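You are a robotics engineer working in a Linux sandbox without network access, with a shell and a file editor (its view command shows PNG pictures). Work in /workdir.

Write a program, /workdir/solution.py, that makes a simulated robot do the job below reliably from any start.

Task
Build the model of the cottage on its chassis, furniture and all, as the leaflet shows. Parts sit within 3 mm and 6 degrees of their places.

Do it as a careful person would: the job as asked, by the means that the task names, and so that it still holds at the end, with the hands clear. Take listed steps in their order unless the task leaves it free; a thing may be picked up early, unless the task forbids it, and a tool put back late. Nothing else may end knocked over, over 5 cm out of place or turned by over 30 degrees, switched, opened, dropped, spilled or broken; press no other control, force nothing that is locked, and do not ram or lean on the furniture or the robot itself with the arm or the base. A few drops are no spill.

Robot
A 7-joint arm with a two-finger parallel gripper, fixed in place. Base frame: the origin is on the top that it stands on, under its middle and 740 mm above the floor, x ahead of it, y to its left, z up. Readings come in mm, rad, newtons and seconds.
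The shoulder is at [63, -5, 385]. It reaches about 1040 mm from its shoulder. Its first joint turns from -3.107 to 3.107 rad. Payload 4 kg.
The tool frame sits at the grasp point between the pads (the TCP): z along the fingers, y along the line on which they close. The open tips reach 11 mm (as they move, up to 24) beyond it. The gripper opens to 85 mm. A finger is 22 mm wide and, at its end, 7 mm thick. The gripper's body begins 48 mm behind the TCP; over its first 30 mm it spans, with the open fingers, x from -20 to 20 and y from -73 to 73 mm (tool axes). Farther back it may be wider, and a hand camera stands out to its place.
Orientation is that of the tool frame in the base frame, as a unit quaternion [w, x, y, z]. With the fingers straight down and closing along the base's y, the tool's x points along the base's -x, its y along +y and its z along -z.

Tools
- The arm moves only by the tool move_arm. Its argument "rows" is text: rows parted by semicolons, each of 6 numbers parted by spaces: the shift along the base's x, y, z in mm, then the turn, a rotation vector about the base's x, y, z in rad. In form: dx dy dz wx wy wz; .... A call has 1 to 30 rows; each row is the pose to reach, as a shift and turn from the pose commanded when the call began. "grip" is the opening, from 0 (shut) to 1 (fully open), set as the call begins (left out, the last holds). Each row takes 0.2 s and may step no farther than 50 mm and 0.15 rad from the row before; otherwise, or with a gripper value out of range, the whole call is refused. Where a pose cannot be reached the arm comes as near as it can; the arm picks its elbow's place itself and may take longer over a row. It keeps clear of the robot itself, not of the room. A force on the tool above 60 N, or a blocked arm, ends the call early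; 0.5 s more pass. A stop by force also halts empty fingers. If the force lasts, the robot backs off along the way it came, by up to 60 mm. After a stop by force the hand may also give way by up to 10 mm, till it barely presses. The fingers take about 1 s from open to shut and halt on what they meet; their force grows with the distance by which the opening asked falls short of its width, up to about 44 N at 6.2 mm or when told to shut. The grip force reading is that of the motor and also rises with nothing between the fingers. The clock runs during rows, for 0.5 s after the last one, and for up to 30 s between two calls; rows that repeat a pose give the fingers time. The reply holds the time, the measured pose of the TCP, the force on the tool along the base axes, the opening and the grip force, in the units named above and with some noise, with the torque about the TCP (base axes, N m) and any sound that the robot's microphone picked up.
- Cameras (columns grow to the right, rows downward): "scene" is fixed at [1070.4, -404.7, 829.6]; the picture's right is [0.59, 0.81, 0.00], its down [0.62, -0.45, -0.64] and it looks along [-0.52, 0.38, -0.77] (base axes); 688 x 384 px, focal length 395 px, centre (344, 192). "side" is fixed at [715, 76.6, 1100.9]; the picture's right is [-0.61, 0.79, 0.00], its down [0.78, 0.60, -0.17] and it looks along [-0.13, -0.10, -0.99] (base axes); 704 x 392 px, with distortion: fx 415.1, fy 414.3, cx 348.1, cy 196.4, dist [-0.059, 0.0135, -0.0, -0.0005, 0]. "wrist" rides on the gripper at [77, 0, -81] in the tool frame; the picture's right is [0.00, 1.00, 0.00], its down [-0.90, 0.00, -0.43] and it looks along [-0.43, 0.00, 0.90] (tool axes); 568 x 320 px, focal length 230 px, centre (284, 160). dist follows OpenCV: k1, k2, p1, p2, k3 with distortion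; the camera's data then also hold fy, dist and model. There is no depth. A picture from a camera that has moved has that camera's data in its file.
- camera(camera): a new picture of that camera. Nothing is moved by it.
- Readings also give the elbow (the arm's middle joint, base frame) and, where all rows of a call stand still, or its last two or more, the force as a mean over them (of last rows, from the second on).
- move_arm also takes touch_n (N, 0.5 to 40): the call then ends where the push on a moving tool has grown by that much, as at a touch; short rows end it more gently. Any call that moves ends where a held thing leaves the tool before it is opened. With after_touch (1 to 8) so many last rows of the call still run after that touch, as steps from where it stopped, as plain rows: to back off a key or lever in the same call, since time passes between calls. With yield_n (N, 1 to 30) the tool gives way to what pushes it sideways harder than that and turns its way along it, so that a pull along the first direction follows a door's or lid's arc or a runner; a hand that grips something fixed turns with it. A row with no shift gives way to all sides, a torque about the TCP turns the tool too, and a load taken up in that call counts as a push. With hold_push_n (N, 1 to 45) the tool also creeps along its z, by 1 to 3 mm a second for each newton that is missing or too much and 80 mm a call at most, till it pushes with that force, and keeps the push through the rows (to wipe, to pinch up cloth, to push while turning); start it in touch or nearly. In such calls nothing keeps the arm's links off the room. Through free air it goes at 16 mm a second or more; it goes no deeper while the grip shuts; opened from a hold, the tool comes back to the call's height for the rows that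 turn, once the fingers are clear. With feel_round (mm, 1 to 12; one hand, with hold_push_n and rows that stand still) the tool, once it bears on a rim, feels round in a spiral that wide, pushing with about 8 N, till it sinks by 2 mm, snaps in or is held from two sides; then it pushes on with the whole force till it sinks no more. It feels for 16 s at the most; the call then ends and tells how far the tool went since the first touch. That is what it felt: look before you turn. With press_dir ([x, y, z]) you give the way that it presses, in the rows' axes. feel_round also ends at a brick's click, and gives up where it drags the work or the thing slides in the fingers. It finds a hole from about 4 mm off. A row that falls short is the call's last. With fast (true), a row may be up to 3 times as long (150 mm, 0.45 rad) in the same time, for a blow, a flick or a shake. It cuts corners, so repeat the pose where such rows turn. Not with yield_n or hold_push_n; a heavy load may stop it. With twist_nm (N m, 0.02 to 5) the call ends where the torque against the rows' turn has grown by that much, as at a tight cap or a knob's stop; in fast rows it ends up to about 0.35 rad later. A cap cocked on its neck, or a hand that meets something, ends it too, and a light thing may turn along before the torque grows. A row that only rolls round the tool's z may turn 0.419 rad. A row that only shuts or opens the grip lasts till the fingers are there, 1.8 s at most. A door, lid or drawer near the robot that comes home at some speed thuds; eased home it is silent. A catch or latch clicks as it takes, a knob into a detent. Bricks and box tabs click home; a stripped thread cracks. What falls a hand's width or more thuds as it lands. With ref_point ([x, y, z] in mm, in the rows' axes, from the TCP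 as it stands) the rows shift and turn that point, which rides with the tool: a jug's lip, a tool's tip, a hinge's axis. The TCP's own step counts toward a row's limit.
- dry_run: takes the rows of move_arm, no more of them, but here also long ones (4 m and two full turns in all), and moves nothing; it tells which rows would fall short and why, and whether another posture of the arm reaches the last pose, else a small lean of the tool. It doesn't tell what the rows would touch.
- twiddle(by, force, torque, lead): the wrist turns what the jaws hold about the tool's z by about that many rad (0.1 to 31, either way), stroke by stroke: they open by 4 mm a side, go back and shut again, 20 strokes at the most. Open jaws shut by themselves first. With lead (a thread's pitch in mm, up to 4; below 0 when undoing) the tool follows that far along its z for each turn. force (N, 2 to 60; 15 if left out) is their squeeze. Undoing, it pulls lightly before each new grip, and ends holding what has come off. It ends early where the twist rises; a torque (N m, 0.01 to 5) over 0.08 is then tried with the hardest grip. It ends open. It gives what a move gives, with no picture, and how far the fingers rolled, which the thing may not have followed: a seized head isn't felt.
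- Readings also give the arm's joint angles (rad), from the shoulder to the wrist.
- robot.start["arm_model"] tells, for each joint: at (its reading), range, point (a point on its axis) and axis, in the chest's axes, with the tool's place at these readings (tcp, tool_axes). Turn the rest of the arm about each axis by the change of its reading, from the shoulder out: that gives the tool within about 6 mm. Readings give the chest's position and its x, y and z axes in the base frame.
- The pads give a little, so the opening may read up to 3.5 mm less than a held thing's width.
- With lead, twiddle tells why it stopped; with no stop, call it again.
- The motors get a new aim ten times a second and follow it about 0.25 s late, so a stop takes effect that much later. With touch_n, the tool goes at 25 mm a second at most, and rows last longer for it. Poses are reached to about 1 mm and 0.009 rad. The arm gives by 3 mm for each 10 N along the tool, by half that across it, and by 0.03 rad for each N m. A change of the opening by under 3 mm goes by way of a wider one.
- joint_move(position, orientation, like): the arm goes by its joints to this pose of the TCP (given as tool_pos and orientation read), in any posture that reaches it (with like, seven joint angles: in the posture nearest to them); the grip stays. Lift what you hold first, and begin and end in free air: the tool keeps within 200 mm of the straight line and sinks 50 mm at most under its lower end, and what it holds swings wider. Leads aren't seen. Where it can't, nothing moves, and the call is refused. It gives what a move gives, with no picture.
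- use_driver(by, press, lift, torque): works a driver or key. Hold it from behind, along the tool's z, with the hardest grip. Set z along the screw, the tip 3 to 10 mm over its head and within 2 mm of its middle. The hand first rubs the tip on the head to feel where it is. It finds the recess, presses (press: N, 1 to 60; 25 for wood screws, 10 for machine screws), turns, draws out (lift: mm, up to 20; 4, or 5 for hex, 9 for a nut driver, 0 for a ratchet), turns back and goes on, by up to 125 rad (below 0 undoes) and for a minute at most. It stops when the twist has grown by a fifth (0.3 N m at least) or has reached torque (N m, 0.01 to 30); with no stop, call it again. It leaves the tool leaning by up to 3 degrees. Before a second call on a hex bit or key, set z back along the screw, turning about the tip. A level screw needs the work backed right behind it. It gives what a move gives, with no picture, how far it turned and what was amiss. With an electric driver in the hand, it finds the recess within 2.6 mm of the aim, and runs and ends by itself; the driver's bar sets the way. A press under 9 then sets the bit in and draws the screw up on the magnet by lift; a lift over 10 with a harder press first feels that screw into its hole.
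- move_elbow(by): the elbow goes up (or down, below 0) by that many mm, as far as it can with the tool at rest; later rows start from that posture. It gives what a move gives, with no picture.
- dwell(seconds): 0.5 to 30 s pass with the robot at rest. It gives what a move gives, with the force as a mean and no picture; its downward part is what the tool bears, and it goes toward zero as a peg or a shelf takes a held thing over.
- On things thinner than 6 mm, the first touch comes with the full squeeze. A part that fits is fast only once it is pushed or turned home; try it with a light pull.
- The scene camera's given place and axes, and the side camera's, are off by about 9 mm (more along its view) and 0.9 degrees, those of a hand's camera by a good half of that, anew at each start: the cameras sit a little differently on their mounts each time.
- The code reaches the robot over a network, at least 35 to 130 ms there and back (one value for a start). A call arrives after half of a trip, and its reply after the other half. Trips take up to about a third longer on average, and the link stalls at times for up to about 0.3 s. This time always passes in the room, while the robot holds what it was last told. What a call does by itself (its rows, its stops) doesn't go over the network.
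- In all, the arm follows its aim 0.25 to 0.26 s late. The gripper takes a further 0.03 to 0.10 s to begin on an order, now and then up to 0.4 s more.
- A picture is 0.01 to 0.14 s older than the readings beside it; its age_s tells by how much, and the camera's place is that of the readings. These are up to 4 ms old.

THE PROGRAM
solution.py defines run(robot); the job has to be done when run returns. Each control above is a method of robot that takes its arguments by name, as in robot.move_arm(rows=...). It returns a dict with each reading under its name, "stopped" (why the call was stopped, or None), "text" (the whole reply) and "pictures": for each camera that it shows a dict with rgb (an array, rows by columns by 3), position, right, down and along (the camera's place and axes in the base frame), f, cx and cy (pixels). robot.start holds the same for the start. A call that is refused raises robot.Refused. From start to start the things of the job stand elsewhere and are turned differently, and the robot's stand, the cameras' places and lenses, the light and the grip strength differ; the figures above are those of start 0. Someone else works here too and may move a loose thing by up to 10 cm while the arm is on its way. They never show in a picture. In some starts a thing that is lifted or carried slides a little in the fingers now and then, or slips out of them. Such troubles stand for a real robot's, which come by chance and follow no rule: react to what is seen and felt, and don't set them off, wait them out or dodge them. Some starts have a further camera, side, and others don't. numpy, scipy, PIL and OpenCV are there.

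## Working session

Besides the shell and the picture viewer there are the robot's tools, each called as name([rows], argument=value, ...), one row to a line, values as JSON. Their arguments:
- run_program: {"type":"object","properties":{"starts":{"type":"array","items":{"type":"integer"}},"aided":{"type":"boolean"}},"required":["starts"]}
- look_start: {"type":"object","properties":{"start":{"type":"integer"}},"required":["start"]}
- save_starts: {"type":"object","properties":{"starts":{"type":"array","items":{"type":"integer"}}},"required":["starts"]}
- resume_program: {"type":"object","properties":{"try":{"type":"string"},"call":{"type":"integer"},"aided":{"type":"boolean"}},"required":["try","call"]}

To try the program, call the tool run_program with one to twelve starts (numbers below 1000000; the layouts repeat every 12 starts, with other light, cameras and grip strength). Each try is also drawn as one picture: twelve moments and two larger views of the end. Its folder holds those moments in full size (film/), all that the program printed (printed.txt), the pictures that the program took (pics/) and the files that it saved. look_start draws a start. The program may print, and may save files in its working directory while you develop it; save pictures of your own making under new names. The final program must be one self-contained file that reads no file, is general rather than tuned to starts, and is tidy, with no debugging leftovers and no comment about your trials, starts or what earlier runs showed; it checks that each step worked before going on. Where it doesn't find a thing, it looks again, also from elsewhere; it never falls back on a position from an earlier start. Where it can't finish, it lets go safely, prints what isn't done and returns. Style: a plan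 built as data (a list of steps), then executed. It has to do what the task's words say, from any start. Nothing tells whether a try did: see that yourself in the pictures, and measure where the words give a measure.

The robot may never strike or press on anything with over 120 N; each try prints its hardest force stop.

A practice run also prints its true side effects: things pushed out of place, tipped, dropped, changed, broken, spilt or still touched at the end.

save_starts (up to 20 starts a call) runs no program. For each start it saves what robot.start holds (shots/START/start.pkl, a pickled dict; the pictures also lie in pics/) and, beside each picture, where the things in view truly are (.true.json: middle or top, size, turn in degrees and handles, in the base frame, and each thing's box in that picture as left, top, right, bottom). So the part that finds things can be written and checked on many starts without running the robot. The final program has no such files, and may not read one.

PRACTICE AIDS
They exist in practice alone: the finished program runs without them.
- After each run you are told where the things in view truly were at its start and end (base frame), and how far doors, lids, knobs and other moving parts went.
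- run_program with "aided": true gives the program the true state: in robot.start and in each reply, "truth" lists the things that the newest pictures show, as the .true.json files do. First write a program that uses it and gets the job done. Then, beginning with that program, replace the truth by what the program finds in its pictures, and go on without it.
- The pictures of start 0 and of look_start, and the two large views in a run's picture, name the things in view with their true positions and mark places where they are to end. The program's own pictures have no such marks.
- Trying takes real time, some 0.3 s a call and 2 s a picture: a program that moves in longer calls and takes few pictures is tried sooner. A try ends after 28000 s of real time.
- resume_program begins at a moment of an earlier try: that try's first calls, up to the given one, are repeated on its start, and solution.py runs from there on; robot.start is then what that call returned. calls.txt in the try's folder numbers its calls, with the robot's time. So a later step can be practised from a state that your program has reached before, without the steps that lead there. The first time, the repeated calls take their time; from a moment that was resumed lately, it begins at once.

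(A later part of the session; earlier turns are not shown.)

View /tmp/a.png

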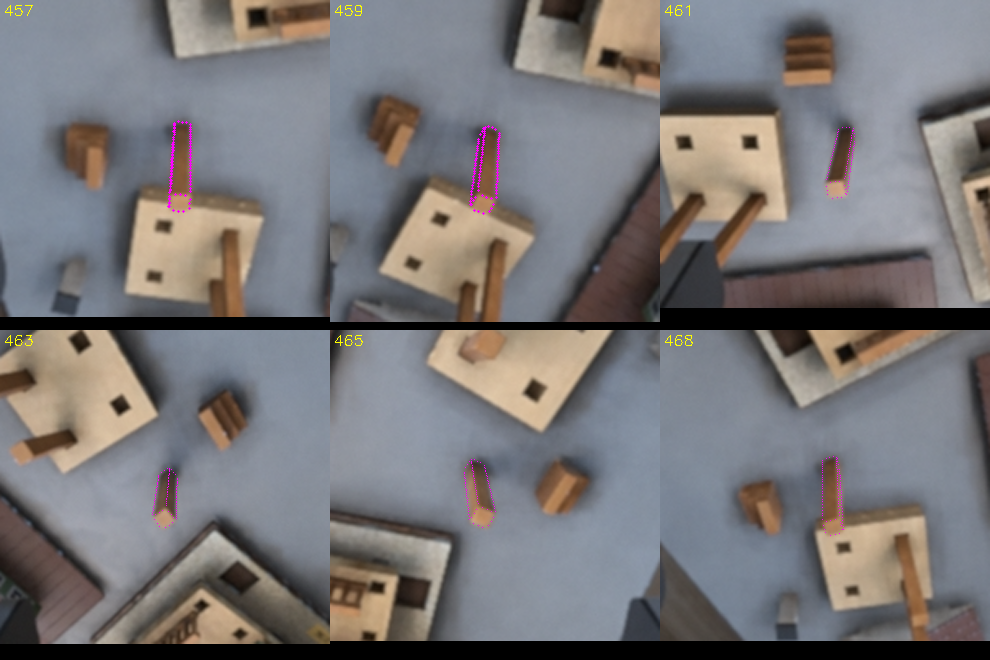

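```bash
cd /workdir && grep -A22 "===== window" runs/020_start166/trace.txt | cut -c1-170; grep -B3 -A6 "sits.*False" runs/020_start16[02]/trace.txt | cut -c21-190; grep -A14 "===== post 2" runs/023_start170/trace.txt | grep -c x; grep "sight chassis 0.[34]" runs/023_start170/trace.txt
```

```text
#555 ===== window 951.30 148.64
#555 checkpoint
#555 plan 0.00 0.00 23.30 0.00 [0.00 0.00 15.00] False 1.00
#559 sight window 0.70 92 0.00 [0.33 -0.22 0.00 0.00 0.00 -0.52]
#562 grip [0.45 0.34 -0.79 0.00 0.11 0.09] 23.30 23.30
#565 hold 0.72 0.73 96 [0.19 -0.08 0.08 -0.02 -0.39 -0.05] true [0.20 0.40 0.10 0.30 0.00]
#565 sight chassis 0.76 497 0.00 [0.12 0.07 0.00 0.00 0.00 0.02]
#568 hold 0.69 0.71 96 [0.17 -0.09 0.10 -0.01 -0.41 -0.06] true [-0.30 0.20 -0.00 0.30 0.00]
#568 sight chassis 0.76 487 0.00 [0.05 -0.19 0.00 0.00 0.00 0.03]
#571 down [0.02 0.15 -1.60 0.25 -0.19 -0.02] False
#572 push [-0.04 -0.56 -20.30 0.25 -0.19 -0.11] 
#576 sight chassis 0.71 563 0.00 [0.15 0.42 0.00 0.00 0.00 -0.03]
#578 sits [0.38 0.34 0.20] 197 [1.16 -1.66 -0.26 -1.83 0.08 -0.61] True 2 true [0.10 -0.70 -29.80 0.20 0.00]
#580 sits [0.29 0.31 0.22] 282 [2.06 -1.87 1.75 -2.31 -2.60 -0.86] True 3 true [0.10 -0.70 -29.80 0.20 0.00]
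#580 TROUBLE it does not sit in its place
#580 checkpoint
#580 FALLEN [346.60 -393.50 230.40]
#592 SHORT chest axes: [[1.0, 0.0, 0.0], [0.0, 1.0, 0.0], [0.0, 0.0, 1.0]]
#592 TROUBLE the arm was held up on its way
#592 checkpoint
#592 FALLEN [275.30 -346.80 234.50]
#595 SHORT chest axes: [[1.0, 0.0, 0.0], [0.0, 1.0, 0.0], [0.0, 0.0, 1.0]]
#595 TROUBLE the arm was held up on its way
ace.txt-#116 down [0.35 -0.55 10.00 -0.15 0.03 0.14] True
ace.txt-#117 push [3.06 2.27 0.10 -0.23 0.11 0.54] stopped in row 4: it sank and bears again, or is held from two sides; the commanded pose is now the measured one
ace.txt-#121 sight chassis 0.33 413 0.00 [2.87 0.18 0.00 0.00 0.00 0.39]
ace.txt:#123 sits [0.52 0.65 0.37] 176 [-1.38 0.97 2.76 0.44 1.41 0.93] False 2 true [3.80 2.00 0.90 0.90 0.00]
ace.txt-#125 sits [0.51 0.53 0.37] 259 [-0.01 1.09 -2.53 0.38 1.59 0.63] True 3 true [3.80 2.00 0.90 0.90 0.00]
ace.txt-#125 ===== kitchen 299.40 91.34
ace.txt-#125 checkpoint
ace.txt-#125 plan 0.00 0.00 60 0.00 [0.00 0.00 15.00] False 1.00
ace.txt-#128 sight kitchen 0.47 117 0.00 [-2.38 -0.11 0.00 0.00 0.00 -0.70]
ace.txt-#131 grip [0.31 -0.00 -0.12 0.24 -0.10 -0.00] 59.70 60

ace.txt-#385 down [0.32 0.46 -1.56 -0.26 0.15 0.10] True
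ace.txt-#386 push [2.00 0.41 -2.93 -0.06 -0.02 0.15] 
ace.txt-#390 sight chassis 0.63 401 0.00 [0.29 -0.79 0.00 0.00 0.00 -0.58]
ace.txt:#392 sits [0.49 0.45 0.57 0.41 0.29] 142 [0.74 -0.63 8.19 -1.40 -0.32 -0.52] False 2 true [5.30 0.10 10.00 0.10 180.00]
ace.txt-#394 sits [0.59 0.61 0.57 0.58 0.39] 212 [1.39 -0.20 0.72 -0.16 1.61 0.17] True 3 true [5.30 0.10 10.00 0.10 180.00]
ace.txt-#394 ===== partition 1026.20 473.17
ace.txt-#394 checkpoint
ace.txt-#394 plan 15.00 15.00 6 0.00 [0.00 0.00 15.00] False 1.00
ace.txt-#397 sight rack 0.77 439 0.00 [-0.25 2.67 0.00 0.00 0.00 0.05]
ace.txt-#401 grip [-0.24 -0.30 -0.06 0.32 -0.13 0.13] 5.90 6
0
#521 sight chassis 0.31 30 0.00 [0.32 -0.61 0.00 0.00 0.00 0.05]
#529 sight chassis 0.40 284 0.00 [0.02 0.62 0.00 0.00 0.00 -0.26]
#545 sight chassis 0.41 229 0.00 [0.36 0.14 0.00 0.00 0.00 0.04]
#553 sight chassis 0.43 407 0.00 [-0.14 -0.03 0.00 0.00 0.00 -0.09]
#621 sight chassis 0.36 172 0.00 [0.16 0.94 0.00 0.00 0.00 -0.03]
#648 sight chassis 0.36 169 0.00 [-0.11 0.01 0.00 0.00 0.00 -0.07]
#656 sight chassis 0.45 215 0.00 [0.46 -0.02 0.00 0.00 0.00 -0.06]
```

```bash
cd /workdir; wc -l src/*.py; cat src/s3_kit.py
```

```text
    90 src/s1_math.py
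   173 src/s2_shapes.py
   162 src/s3_kit.py
   198 src/s4_vision.py
   211 src/s5_search.py
   189 src/s5b_fallen.py
   149 src/s6_arm.py
   398 src/s7_plans.py
   300 src/s8_site.py
   322 src/s9_builder.py
  2192 total

# ---------------------------------------------------------------- the kit (origins: middle of the underside)

DECK = 46.0
TAB = 10.0
FLOOR = DECK - TAB
SQUARE = [(1, 1), (1, -1), (-1, 1), (-1, -1)]


@dataclass(frozen=True)
class Grip:
    """Where the pads take a part: their middle, the height of their tips, the axis they close on, the width."""
    x: float
    y: float
    tips: float
    axis: str
    width: float
    cost: float = 0.0


@dataclass(frozen=True, eq=False)
class Kind:
    shape: Shape
    grips: list
    symmetry: int = 1


def panel(tab, spans, paint="lime", **faces):
    faces = faces or {"front": "green", "back": "beige"}
    return Shape(box(tab / 2, 3, (0, TAB)), *[box(x, 3, (TAB, top), paint, **faces) for x, top in spans])


def panel_grips(top, *places):
    return [Grip(x, 0, top - 24, "y", 6, 3 * rank) for rank, x in enumerate(places)]


BED = Kind(Shape(box(23.8, 18.8, (0, 22.8), "brown"), box((-23.8, -21), 18.8, (22.8, 36), "brown"),
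                 box((-21, 23.6), 18.5, (22.8, 24.4), "blue"), box((-19.3, -10.2), (2.4, 16.8), (24.4, 27.7), "white"),
                 box((-19.3, -10.2), (-16.8, -2.4), (24.4, 27.7), "white"), spacing=3),
           [Grip(0, 0, 13.5, "y", 38), Grip(0, 0, 13.5, "x", 48, 4)])
KITCHEN = Kind(Shape(box(29, (-20, -2), (0, 33), "white"), box((11, 29), (-2, 20), (0, 33), "white"),
                     box((-29, 31), (-20, -1), (33, 35), "counter"), box((11.5, 31), (-1, 21), (33, 35), "counter"),
                     box((-12, 8), (-16.3, -1), (35, 35.1)), spacing=3),
               [Grip(-6, -10.5, 14, "y", 19), Grip(1, -10, 14, "x", 60, 4), Grip(19, 0.5, 14, "y", 41, 8)])
SOFA = Kind(Shape(box(22.7, 9.8, (0, 20.7), "orange"), box(22.7, (4.5, 9.8), (20.7, 32.3), "orange"),
                  *[box(x, (-9.8, 4.5), (20.7, 26.4), "orange") for x in ((18.6, 22.7), (-22.7, -18.6))], spacing=3),
            [Grip(0, 0, 13, "y", 20), Grip(0, 0, 13, "x", 46, 4)])
WINDOW = Kind(Shape(box(25.8, (-11.3, 1.3), (0, 37.7), "white", front="other"),
                    box(20.3, (1.3, 9.2), (0, 37.7), "white"), box(25.8, (9.2, 12), (0, 29.5)), spacing=3),
              [Grip(0, 0.35, 14, "y", 23.3), Grip(0, -12, 16, "x", 52, 25)])
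STAIR = Kind(Shape(box(14, 12, (0, 14), "brown"), box(14, (-4, 12), (14, 22), "brown"),
                   box(14, (4, 12), (22, 30), "brown"), spacing=3),
             [Grip(0, 0, 13, "x", 28)])
CHIMNEY = Kind(Shape(box(7, 7, (0, 34), "stone"), box(8.5, 8.5, (34, 38), "dark"), spacing=3),
               [Grip(0, 0, 18, "y", 17)], symmetry=4)
PORCH_ROOF = Kind(Shape(gable((-28, 28), 60, 6.5, 9.5, 28.5), box(16, 40, (0, 6.5))),
                  [Grip(0, y, 9, "x", 55, abs(y) / 4) for y in (0, 18, -18)], symmetry=2)
MAIN_ROOF = Kind(Shape(gable((-100, 100), 60, 7, 9, 28), box(88, 44, (0, 7)), box((-70, 30), 20, (15, 45), "other"),
                       gable((-72.3, 32.5), 22.8, 45, 47.3, 53.2), box((55, 77), 11, (20, 39), "dark"),
                       hollow(66, 0, 14, 14, 39), spacing=5),
                 [Grip(x, 0, 27, "y", 44, abs(x) / 5) for x in (0, 15, -20, -40)])
POST = Kind(Shape(box(5, 5, (0, 78), "brown"), spacing=3), [Grip(x, 0, 58, "y", 10, abs(x) / 2) for x in (0, 4, -4)],
            symmetry=4)
LONG_WALL = Kind(panel(150, [(95, 78)]), panel_grips(78, 0, 25, -25))
NOTCHED_WALL = Kind(panel(130, [((-95, -6), 78), ((-6, 36), 40), ((36, 95), 78)]), panel_grips(78, -22, -40, 52))
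END_WALL = Kind(panel(60, [(44.5, 78)]), panel_grips(78, 0, 20, -20))
ENTRANCE_WALL = Kind(panel(50, [(44.5, 78)]), panel_grips(78, 0, 20, -20))
PARTITION = Kind(panel(40, [(44.5, 70)], "cream", top="cream"), panel_grips(70, 0, 20, -20))
RAILING = Kind(panel(56, [(39, 38)], "brown", top="brown"), panel_grips(40, 0, 15, -15), symmetry=2)

POCKETS = [(0, 48, 150, 6), (0, -48, 130, 6), (-92, 0, 6, 60), (-24, 0, 6, 40), (92, 0, 6, 50), (152, 0, 6, 56),
           (-59, 0, 48, 38), (54, 30, 46, 20), (15, -32, 58, 18), (35, -21, 18, 40),
           *[(131 + 21 * i, 46 * j, 10, 10) for i, j in SQUARE]]
TOW_BAR = [unseen(box((-138, -134), 2, (16, 43))),
           *[unseen(box((0, 46), 1.7, (31, 34.5))).moved(flat(-137, 0, 0, yaw)) for yaw in (36, -36)]]
CHASSIS = Shape(box((-147, 179), (-89.3, 73), (0, 16), top="gravel"), hollow(131, -71.3, 28, 24, 16, 7),
                box((-100, 163), 57, (FLOOR, DECK), "wood"), *[hollow(*pocket, DECK) for pocket in POCKETS],
                *TOW_BAR)
ROBOT_STAND = Shape(box((-125, 124), (-130, 220), (72, 101)), box(80, 80, (0, 72)), box((-95, -25), (130, 200), (101, 900)),
                    box((5, 115), 55, (101, 330)), spacing=12)
BEHIND_BENCH = Shape(box(2000, (340, 2000), (0, 2000)), spacing=500)
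PAGE = pose((0, 0, 2), about("x", 60))
LEAFLET = Shape(box(211, (0, 299), (-2, 0)).moved(PAGE), box((75, 197), (10, 72), (0, 0.1), "dark").moved(PAGE), spacing=8)
# The print on the leaflet's page, as blots: middle, half width, half height, darkness.
BLOTS = [(-80, 279, 125, 10, 1.0), (-132, 213, 52, 22, 1.8), (2, 212, 42, 22, 1.0), (138, 205, 34, 20, 0.8),
         (-134, 124, 32, 26, 1.3), (2, 124, 40, 24, 1.0), (138, 124, 32, 26, 1.4),
         (-134, 38, 34, 24, 1.0), (2, 45, 48, 30, 2.4), (136, 41, 68, 34, 2.8)]


@dataclass(frozen=True)
class Step:
    """One part: its stage in the leaflet, its place on the chassis (x, y, z, yaw), how deep it goes in there, how far
    aside it comes down, from where the hand looks past it, and the holder that it waits in with its place there."""
    stage: int
    name: str
    kind: Kind
    place: tuple
    depth: float = TAB
    aside: tuple = (0, 0, 0)
    peek: tuple = (0, 0, 0)
    holder: str = ""
    slot: tuple = (0, 0)


PLAN = [
    Step(2, "sofa", SOFA, (54, 30, FLOOR, 0)),
    Step(2, "kitchen", KITCHEN, (15, -21, FLOOR, 0)),
    Step(2, "bed", BED, (-59, 0, FLOOR, 0)),
    Step(3, "entrance wall", ENTRANCE_WALL, (92, 0, FLOOR, 90), holder="rack", slot=(57, -25, 8)),
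    Step(3, "end wall", END_WALL, (-92, 0, FLOOR, -90), holder="rack", slot=(-57, -25, 8)),
    Step(3, "partition", PARTITION, (-24, 0, FLOOR, 90), holder="rack", slot=(-57, -80, 8)),
    Step(4, "notched wall", NOTCHED_WALL, (0, -48, FLOOR, 0), aside=(0, -4, 0), holder="rack", slot=(0, 30, 8)),
    Step(4, "long wall", LONG_WALL, (0, 48, FLOOR, 180), aside=(0, 4, 0), holder="rack", slot=(0, 85, 8)),
    Step(5, "railing", RAILING, (152, 0, FLOOR, 90), holder="rack", slot=(57, -80, 8)),
    *[Step(5, f"post {n + 1}", POST, (131 + 21 * i, 46 * j, FLOOR, 0), aside=(0, 2 * j, 0), holder="post stand",
           slot=(22 * i, 22 * j, 8)) for n, (i, j) in enumerate(SQUARE)],
    Step(5, "window", WINDOW, (15, -53.15, FLOOR + 40, 0), depth=38),
    Step(6, "porch roof", PORCH_ROOF, (131, 0, FLOOR + 71.5, 0), depth=6.5),
    Step(6, "main roof", MAIN_ROOF, (0, 0, FLOOR + 71.5, 0), depth=7, peek=(0, -130, 0)),
    Step(7, "steps", STAIR, (131, -71.3, 9, 0), depth=7, aside=(0, -3, 0)),
    Step(7, "chimney", CHIMNEY, (66, 0, FLOOR + 100, 0)),
]


def holder(name, half):
    """A wooden block with a slot for the foot of each part that waits in it."""
    feet = [(step.slot[:2], np.ptp(step.kind.shape.solids[0].corners, axis=0)[:2]) for step in PLAN if step.holder == name]
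    return Shape(box(half, half, (0, 18), "wood"), *[hollow(*at, *size, 18) for at, size in feet], spacing=5)


HOLDERS = {"rack": (holder("rack", 105), 1), "post stand": (holder("post stand", 40), 4)}
SEARCH_ORDER = ["rack", "main roof", "post stand", "porch roof", "bed", "sofa", "steps", "window", "kitchen", "chimney"]


# ---------------------------------------------------------------- the hand (tool frame)

DOWN = np.diag([-1.0, 1.0, -1.0])
MOUNT = pose((77, 0, -82), about("y", -25.5) @ about("z", 90))


def tip_reach(opening):
    """How far the finger tips stand out beyond the TCP."""
    return np.sqrt(57.15 ** 2 - (opening / 2 - 5.4) ** 2) - 32.5


@functools.lru_cache(maxsize=None)
def fingers(opening):
    a, tip = opening / 2, tip_reach(opening)
    crank = np.radians(33) - np.arcsin((a - 5.4) / 57.15)
    y, z = 37.5 + 32 * np.cos(crank), 32 * np.sin(crank) - 83
    links = np.array([(8, -93), (y, z - 7), (y, z + 4), (a + 32, tip - 47), (a + 13, tip - 39), (a + 2, tip - 39)])
    right = [box(11, (a, a + 7.5), (tip - 38, tip)),
             Solid((-13.5, 13.5), [(a + 2, tip - 50), (a + 31, tip - 57), (a + 31, tip - 45), (a + 10, tip - 16)], "other"),
             Solid((-20, 20), links[ConvexHull(links).vertices], "other")]
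    return Shape(*right, *[solid.moved(flat(0, 0, 0, 180)) for solid in right], spacing=6)


@functools.lru_cache(maxsize=None)
def hand(opening):
    return Shape(*fingers(opening).solids, box(20, 45, (-78, -48)), box(44, 44, (-310, -78)),
                 box((40, 102), 17, (-115, -68)), box((-77, -37), 22, (-132, -78)), box((40, 102), 50, (-178, -128)),
                 spacing=9)
```

```bash
cd /workdir; cat src/s7_plans.py
```

```text
# ---------------------------------------------------------------- what stands on the table, and ways to take it

HOVER = 70.0
RISES = (15, 25, 35, 45, 60, 80, 105)
WIDEST = 79.0
MOST_LEAN = 70.0
DRAG, FINGER_FRICTION = 0.47, 0.58


@dataclass(eq=False)
class Thing:
    """Something on the table, with the parts that stand in it (by name, as bodies in its frame)."""
    shape: Shape
    pose: np.ndarray
    symmetry: int = 1
    riders: dict = field(default_factory=dict)

    def rider(self, name):
        return Body(self.riders[name].shape, self.pose @ self.riders[name].pose)

    def pieces(self, *without):
        return [Body(self.shape, self.pose)] + [self.rider(name) for name in self.riders if name not in without]

    def whole(self):
        return Body(joined(self.shape, *self.riders.values()), self.pose)


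class Table:
    """Where in an area the table is known to be: between the kit's bodies, and where the views show it bare."""
    CELL = 5.0

    def __init__(self, area, views, kit, others):
        self.frame = area.frame @ pose((area.xs[0], area.ys[0], 0))
        size = tuple(int((high - low) / self.CELL) for low, high in (area.xs, area.ys))
        bare = shown = np.zeros(size[::-1], np.float32)
        for view in views:
            free = np.float32(Canvas(view, CHASSIS, kit + others).free * (view.all_rays()[..., 2] < -0.4))
            bare = bare + view.warp(free * (likeness(view, ["table"])[0] > 0.02), self.frame, self.CELL, size)
            shown = shown + view.warp(free, self.frame, self.CELL, size)
        known = np.uint8(cv2.blur(bare - 0.6 * shown, (3, 3)) > 0.1)
        cv2.fillConvexPoly(known, cv2.convexHull(np.int32(self.cells(np.vstack([body.cloud for body in kit])))), 2)
        hidden = ndimage.binary_closing(known, iterations=5) & (shown < 0.7)
        patches = ndimage.label(ndimage.binary_opening(known | hidden, iterations=3))[0]
        known = np.pad(patches == patches[known == 2].max(), 1)
        self.depth = (ndimage.distance_transform_edt(known) - ndimage.distance_transform_edt(~known)) * self.CELL

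    def cells(self, points):
        return apply(inverse(self.frame), points)[..., :2] / self.CELL + 0.5

    def within(self, points):
        """How far points lie inside the known table (below 0: outside)."""
        return lookup(self.depth, self.cells(points) + 1) - self.CELL / 2


def backed(T, by):
    return shifted(T, -by * T[:3, 2])


def turned(T, degrees, centre):
    """The pose turned round the upright through a point."""
    return flat(*centre[:2], 0, degrees) @ pose((-centre[0], -centre[1], 0)) @ T


def twins(T, symmetry):
    """The poses in which a part looks as it does in this one."""
    return [T @ flat(0, 0, 0, yaw) for yaw in range(0, 360, 360 // symmetry)]


def nearest_twin(T, symmetry, to):
    return min(twins(T, symmetry), key=lambda twin: gap(twin, to)[1])


def lean_of(tool):
    return np.degrees(np.arccos(np.clip(-tool[2, 2], -1, 1)))


@dataclass(eq=False)
class Hold:
    """A way to hold a part: the tool's pose in the part's frame, the width between the pads, how much wider they
    open for it, and the angle by which the closing fingers turn the part where it stands."""
    tool: np.ndarray
    width: float
    cost: float
    spare: float = 16.0
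    skew: float = 0.0

    @property
    def wide(self):
        return int(min(self.width + self.spare + abs(self.skew), FULL_OPENING))

    @property
    def loose(self):
        return int(min(self.width + 6, FULL_OPENING))

    def aligned(self, part):
        return turned(part.pose, self.skew, part.middle) if self.skew else part.pose

    def grasp(self, part):
        return self.aligned(part) @ self.tool

    def centred(self, seen):
        """A part's pose in the tool frame, with only those departures from this hold that the pads allow."""
        off = seen @ self.tool
        return nudge(np.r_[off[:3, 3] * (1, 0, 1), rotvec(off) * (0, 1, 0)]) @ inverse(self.tool)


def tool_axes(axis, flip, lean):
    """The tool's axes in a part's frame, with the pads closing along one of the part's axes."""
    closing = {"x": about("z", 90), "y": np.eye(3), "z": about("x", 90)}[axis]
    return closing @ about("z", flip) @ about("y", lean) @ DOWN


@functools.lru_cache(maxsize=None)
def holds(kind):
    """The holds with which a part can be set into its place."""
    found = []
    for grip, flip, lean in itertools.product(kind.grips, (0, 180), range(-60, 61, 5)):
        R = tool_axes(grip.axis, flip, lean)
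        tips = np.array([grip.x, grip.y, grip.tips + 11 * abs(np.sin(np.radians(lean)))]) + 8 * R[:, 2] * (1, 1, 0)
        found += [Hold(twin @ pose(tips - R[:, 2] * tip_reach(grip.width), R), grip.width, grip.cost)
                  for twin in twins(np.eye(4), 4)[:1 + (kind.symmetry == 4)]]
    return found


def pinches(kind):
    """Points round which the pads may meet opposite faces of a part, each with the axis and the width."""
    yield from ((np.array([grip.x, grip.y, grip.tips + 8]), grip.axis, grip.width) for grip in kind.grips)
    thin = np.ptp(kind.shape.corners[:, 1]) < 7
    for corners in [kind.shape.corners] + [solid.corners for solid in kind.shape.solids] * bool(thin):
        size, middle = np.ptp(corners, axis=0), (corners.min(0) + corners.max(0)) / 2
        ticks = [np.linspace(10 - span / 2, span / 2 - 10, 3 + 2 * (span > 100)) if span > 22 else [0] for span in size]
        for k in np.flatnonzero((size <= WIDEST) & (size > (0 if corners is kind.shape.corners else 25))):
            for shift in itertools.product(*[[0] if i == k else along for i, along in enumerate(ticks)]):
                yield middle + shift, "xyz"[k], size[k]


@functools.lru_cache(maxsize=None)
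def odd_holds(kind):
    """Holds from all round, for a part that has fallen over."""
    pad = np.array([(x, 0, z) for x in np.arange(-10, 11, 2.0) for z in np.arange(-23, 0, 2.0)])
    part, found = Body(kind.shape, np.eye(4)), []
    for (point, axis, width), lean, bite in itertools.product(pinches(kind), range(0, 360, 15), (8, 2, -1, -4, -8)):
        R = tool_axes(axis, 0, lean)
        for aside in (0, 7, -7) if axis == "x" and width > 25 else (0,):
            tips = pose(point + R[:, 2] * bite + R[:, 0] * aside, R)
            tool = backed(tips, tip_reach(width))
            touch = np.all([kind.shape.distance(apply(tips, pad + (0, side * (width / 2 - 2.1), 0))) < 0
                            for side in (1, -1)], axis=0)
            if touch.sum() >= 5 and part.clearance(Body(fingers(int(width) + 5), tool)) > 0.5:
                lever = np.linalg.norm(np.cross(apply(tips, pad[touch].mean(0)) - kind.shape.middle, R[:, 1]))
                cost = 10 + lever / 4 + 150 / touch.sum() + max(width - 72, 0)
                found += [Hold(tool @ flat(0, 0, 0, flip), width, cost, spare=11) for flip in (0, 180)]
    return found


def rests(shape):
    """The poses in which a part can be stood on the table, each with the quarter turns it takes to right it."""
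    size = shape.high - shape.low
    for k, degrees in ((0, 0), (0, 90), (0, -90), (1, 90), (1, -90)):
        R = about("xy"[k], degrees)
        corners = (shape.corners - shape.middle) @ R.T
        feet = corners[corners[:, 2] < corners[:, 2].min() + 0.5, :2]
        if not degrees or min(*feet.max(0), *-feet.min(0)) > 2:
            yield bool(degrees) + bool(degrees and size[k] > WIDEST), pose((0, 0, -corners[:, 2].min()) - R @ shape.middle, R)


@dataclass(eq=False)
class Carry:
    """How a part gets from where it lies to a goal: the hold, the shifts that lift it free, its end pose."""
    hold: Hold
    lift: list
    goal: np.ndarray
    relay: bool = False


@dataclass(eq=False)
class Shove:
    """How the shut fingers slide a part: from where, by what shift, and whether they bear on its top to do so."""
    start: np.ndarray
    shift: np.ndarray
    bearing: bool


class Planner:
    """Finds carries for a part among the other bodies: to one of its goal poses, or first to a stop on the table.
    It keeps away from the misses, tool poses in which the fingers have failed to get hold."""

    def __init__(self, arm, kind, part, goals, bodies, table, misses=()):
        self.arm, self.kind, self.part, self.goals, self.bodies, self.misses = arm, kind, part, goals, bodies, misses
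        self.table = table
        self.rests = list(rests(kind.shape))
        for name in ("room_to_take", "room_to_leave", "way_out", "stops", "leads_on"):
            setattr(self, name, functools.lru_cache(maxsize=None)(getattr(self, name)))

    def plan(self):
        return self.direct(self.part, 32) or self.relay() or self.direct(self.part, np.inf)

    def room_to_take(self, part, hold):
        """The hand's clearance on its way to a hold; 0 where it has too little, or does not reach."""
        grasp, least = hold.grasp(part), np.inf
        missed = any(max(gap(nearest_twin(grasp, 2, miss), miss)) < 12 for miss in self.misses)
        if missed or not (self.arm.reaches(grasp) and self.arm.reaches(backed(grasp, HOVER))):
            return 0
        for by, bodies in ((0, []), (0, [part]), (0, self.bodies), (25, [part, *self.bodies]), (HOVER, self.bodies)):
            least = min(least, room([Body(hand(hold.wide), backed(grasp, by))], bodies))
            if least < 1.8:
                return 0
        return least * (room([Body(hand(int(hold.width)), grasp)], self.bodies) > 0.5)

    def room_to_leave(self, end, hold):
        """The hand's clearance where it lets go of a part and backs off; 0 where it has too little."""
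        release, least = end.pose @ hold.tool, np.inf
        if not all(map(self.arm.reaches, (release, raised(release, 45), raised(release, 90), backed(release, HOVER)))):
            return 0
        for T in (release, raised(release, 30), backed(release, 30), backed(release, HOVER)):
            least = min(least, room([Body(hand(hold.loose), T)], self.bodies))
            if least < 1.5:
                return 0
        return least

    def way_out(self, part, hold):
        """The shifts that lead the held part up from among its neighbours, stepping aside where need be, or None."""
        needs = [min(3, part.clearance(body) - 1) for body in self.bodies]
        queue, seen = [(0, [(0, 0, 0)])], set()
        while queue and len(seen) < 150:
            effort, way = heapq.heappop(queue)
            x, y, level = way[-1]
            if way[-1] in seen:
                continue
            seen.add(way[-1])
            moved = Body(part.shape, shifted(hold.aligned(part), (x, y, RISES[level])))
            tool = moved.pose @ hold.tool
            if ((level > 4 or self.arm.reaches(tool)) and room([Body(hand(int(hold.width)), tool)], self.bodies) > 2
                    and all(moved.clearance(body) > (3 if x or y else need) for body, need in zip(self.bodies, needs))):
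                if level == len(RISES) - 1:
                    last = next(k for k, place in enumerate(way) if place[:2] == (x, y))
                    return [np.array([x, y, RISES[level]]) for x, y, level in way[:last + 1]]
                heapq.heappush(queue, (effort - 1, way + [(x, y, level + 1)]))
                for dx, dy in ((15, 0), (-15, 0), (0, 15), (0, -15)) if level <= 4 else ():
                    heapq.heappush(queue, (effort + 1, way + [(x + dx, y + dy, level)]))
        return None

    def strain(self, part, hold, end):
        """What a carry costs for its tight places and for the turning of the wrist; inf where it is not open."""
        least = self.room_to_leave(end, hold)
        least = least and min(least, self.room_to_take(part, hold))
        if not least or self.way_out(part, hold) is None:
            return np.inf
        rolls = np.array([self.arm.polar(T)[5] for T in (self.arm.aim, hold.grasp(part), end.pose @ hold.tool)])
        return (3 * max(6 - least, 0) + 0.2 * np.linalg.norm(self.way_out(part, hold)[-1][:2])
                + 0.004 * np.abs(np.diff(rolls)).sum() + 0.3 * (np.abs(rolls[1:]) - 160).clip(0).sum())

    def offers(self, part, some_holds, ends):
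        """Pairs of a hold and an end pose (given with a cost of its own), in order of cost and lean."""
        found = []
        for hold in some_holds:
            first = lean_of(hold.grasp(part))
            for cost, T in ends if first <= MOST_LEAN else ():
                if (last := lean_of(T @ hold.tool)) <= MOST_LEAN:
                    found.append((cost + hold.cost + 0.2 * (first + last), hold, T))
        return sorted(found, key=lambda offer: offer[0])

    def direct(self, part, limit):
        """The cheapest carry straight to a goal, or None if there is none under the limit."""
        best = None
        for price, hold, _ in self.offers(part, holds(self.kind), [(0, self.goals[0].pose)]):
            for goal in self.goals:
                if price < limit and (cost := price + self.strain(part, hold, goal)) < limit:
                    limit, best = cost, Carry(hold, self.way_out(part, hold), goal.pose)
        return best

    def stops(self, index):
        """The part in one of its rests, on the roomiest spots of the table, turned all ways."""
        shape, spots = self.kind.shape, self.arm.shoulder * (1, 1, 0) + lattice(725, 25)
        inside = self.table.within(spots)
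        free = np.min([body.distance(spots + (0, 0, z)) for body in self.bodies for z in (8, 80)], axis=0)
        merit = (np.minimum(free, 80) + np.minimum(inside, 30) - 0.05 * np.linalg.norm(spots - self.part.middle, axis=1)
                 - 0.1 * np.abs(np.linalg.norm((spots - self.arm.shoulder)[:, :2], axis=1) - 520))
        merit[(inside < 5) | (free < 15)] = -np.inf
        found = []
        for _ in range(8):
            spot = spots[merit.argmax()]
            merit[np.linalg.norm(spots - spot, axis=1) < 55] = -np.inf
            for yaw in range(0, 360, 30):
                stop = Body(shape, flat(*spot[:2], 0, yaw_of(self.goals[0].pose) + yaw) @ self.rests[index][1])
                if self.table.within(stop.cloud).min() > -15 and all(stop.clearance(body) > 12 for body in self.bodies):
                    found.append(stop)
        return found

    def turnings(self, part, below):
        """The holds that can be had on a part, each with a rest under some rank in which it can set the part down."""
        options = [*holds(self.kind), *(odd_holds(self.kind) if part.pose[2, 2] < 0.99 else ())]
        if part.pose[2, 2] > 0.99 and part.bounds[0][2] < 2:
            options += [replace(hold, skew=skew, cost=hold.cost + 0.6 * abs(skew))
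                        for hold in options for skew in (12, -12, 24, -24)]
        ends = [(60 * rank, rest) for rank, rest in self.rests if rank < below]
        for _, hold, rest in self.offers(part, options, ends):
            if room([Body(hand(hold.loose), rest @ hold.tool)], []) > 1.5 and self.room_to_take(part, hold):
                yield hold, next(index for index, (_, T) in enumerate(self.rests) if T is rest)

    def leads_on(self, stop, rank):
        """Whether the part can be brought on from a stop: to a goal, or to a more upright rest."""
        return bool(next(self.turnings(stop, rank), None) if rank else self.direct(stop, 32))

    def relay(self):
        """A carry to the most upright stop on the table that leads on, or None."""
        part, tries = self.part, collections.Counter()
        for hold, index in self.turnings(part, 1 if part.pose[2, 2] > 0.99 else 3):
            tries[index] += 1
            stops = [(self.strain(part, hold, stop), stop) for stop in self.stops(index)] if tries[index] <= 8 else []
            for cost, stop in sorted(stops, key=lambda item: item[0])[:12]:
                if cost < np.inf and self.leads_on(stop, self.rests[index][0]):
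                    return Carry(hold, self.way_out(part, hold), stop.pose, relay=True)
        return None

    def stop_for(self, hold):
        """A pose on the table for the part that is in the hand, as upright as may be and best one that leads on, or None."""
        stops = [(rank, len(self.arm.swing(self.arm.aim, stop.pose @ hold.tool)), stop)
                 for index, (rank, rest) in enumerate(self.rests) if lean_of(rest @ hold.tool) <= MOST_LEAN + 5
                 for stop in self.stops(index) if self.room_to_leave(stop, hold)]
        stops.sort(key=lambda item: item[:2])
        return next(itertools.chain((stop.pose for rank, _, stop in stops[:24] if self.leads_on(stop, rank)),
                                    (stop.pose for _, _, stop in stops)), None)

    def openness(self, part):
        """How free the space would be round and over a part, from 0 to 2, if it came to lie on what is under its middle."""
        level = ground(part.middle + lattice(12, 24), self.bodies).min()
        patch = part.cloud[::4] * (1, 1, 0) + (0, 0, level)
        return sum(np.min([body.distance(patch + (0, 0, rise)) for body in self.bodies], axis=0).clip(0, rise).mean() / rise
                   for rise in (20, 55))

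    def slides(self, way):
        """The shifts by which the part can slide along a way, if need be uphill, each with the openness there."""
        part, rise, found = self.part, 2.0, []
        needs = [min(2, part.clearance(body) - 1) for body in self.bodies]
        least = [min(self.table.within(part.middle), 25), min(self.table.within(part.cloud).min(), 0) - 20]
        for far in range(5, 201, 5):
            moved = (Body(part.shape, shifted(part.pose, far * way + (0, 0, rise + more))) for more in (0, 1.5, 3))
            moved = next((it for it in moved if all(it.clearance(body) > need for body, need in zip(self.bodies, needs))), None)
            if not moved or self.table.within(moved.middle) < least[0] - 6 or self.table.within(moved.cloud).min() < least[1]:
                break
            rise = moved.middle[2] - part.middle[2]
            if far % 20 == 0:
                found.append((self.openness(moved) - far / 1000, far * way + (0, 0, rise - 2)))
        return sorted(found, key=lambda slide: -slide[0])

    def sweeps(self, start, shift, least):
        """Whether the shut fingers reach a pose, and have room to come down there and go on by a shift."""
        way = [backed(start, HOVER), backed(start, 25), start, *line(start, shifted(start, shift), 15)]
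        return (all(self.arm.reaches(T) and abs(self.arm.polar(T)[5]) < 165 for T in (way[0], way[2], way[-1]))
                and all(room([Body(hand(0), T)], self.bodies) > least for T in way[::-1]))

    def draw_for(self, shift):
        """A shove in which the shut fingers bear on the part and draw it along, where they would not slip, or None."""
        part, eye = self.part, self.part.middle + (0, 0, 2000)
        rays = unit(part.middle + lattice(part.shape.radius, part.shape.radius / 12) - eye)
        depth, face = part.shape.cast(part.local(eye), rays @ part.pose[:3, :3])
        normals = part.shape.normals.reshape(-1, 3)[face] @ part.pose[:3, :3].T
        firm = (face >= 0) & (normals @ unit((0, 0, 1) - DRAG * unit(shift * (1, 1, 0))) > np.cos(np.arctan(FINGER_FRICTION)))
        tops = eye + rays[firm] * depth[firm, None]
        tops = tops[np.argsort(np.linalg.norm((tops - part.middle - 5 * unit(shift))[:, :2], axis=1))]
        tops = tops[np.geomspace(1, len(tops), 6).astype(int) - 1] if len(tops) > 20 else []
        yaws = yaw_of(self.goals[0].pose) + np.arange(0, 360, 30)
        for top, lean, yaw in itertools.product(tops, (0, 12, 25), yaws):
            R = about("z", yaw) @ about("y", lean) @ DOWN
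            press = pose(top, R) @ pose((10 * np.sign(R[2, 0].round(2)), 0, -tip_reach(0)))
            if self.sweeps(press, shift, 3):
                return Shove(press, shift, True)
        return None

    def push_for(self, shift):
        """A shove in which the shut fingers come down behind the part and push it along, or None."""
        part, way = self.part, unit(shift * (1, 1, 0))
        behind = np.arange(part.shape.radius + 20, 0, -1.5)
        for height, lean, yaw in itertools.product(np.arange(part.bounds[0][2] + 2.5, part.bounds[1][2] - 2, 3), (0, 15), (0, 90, 180, 270)):
            R = about("z", np.degrees(np.arctan2(way[1], way[0])) + yaw) @ about("y", lean) @ DOWN
            tips = pose(np.r_[part.middle[:2], height + 11 * abs(R[2, 0])], R) @ pose((0, 0, -tip_reach(0)))
            gaps = np.array([part.clearance(Body(fingers(0), shifted(tips, -by * way))) for by in behind])
            if gaps.min() < -2.4:
                start = shifted(tips, -behind[max(np.argmax(gaps < 3.5) - 1, 0)] * way)
                if self.sweeps(start, shift * (1, 1, 0) + 4 * way, 1.6):
                    return Shove(start, shift * (1, 1, 0) + 4 * way, False)
        return None

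    def shove(self):
        """A shove that brings the part into the open, if it can be to where it offers a hold; None if there is none."""
        headings = [flat(*self.part.middle[:2], 0, yaw_of(self.goals[0].pose) + yaw) for yaw in range(0, 360, 8)]
        ways = [T[:3, 0] for T in headings if all(max(gap(T, miss)) > 20 for miss in self.misses)]
        slides = sorted([slide for way in ways for slide in self.slides(way)[:3]], key=lambda slide: -slide[0])
        second_best = None
        for _, shift in slides[:40]:
            offers_hold = next(self.turnings(Body(self.part.shape, shifted(self.part.pose, shift)), 3), None)
            if (offers_hold or not second_best) and (shove := self.draw_for(shift) or self.push_for(shift)):
                if offers_hold:
                    return shove
                second_best = shove
        return second_best
```

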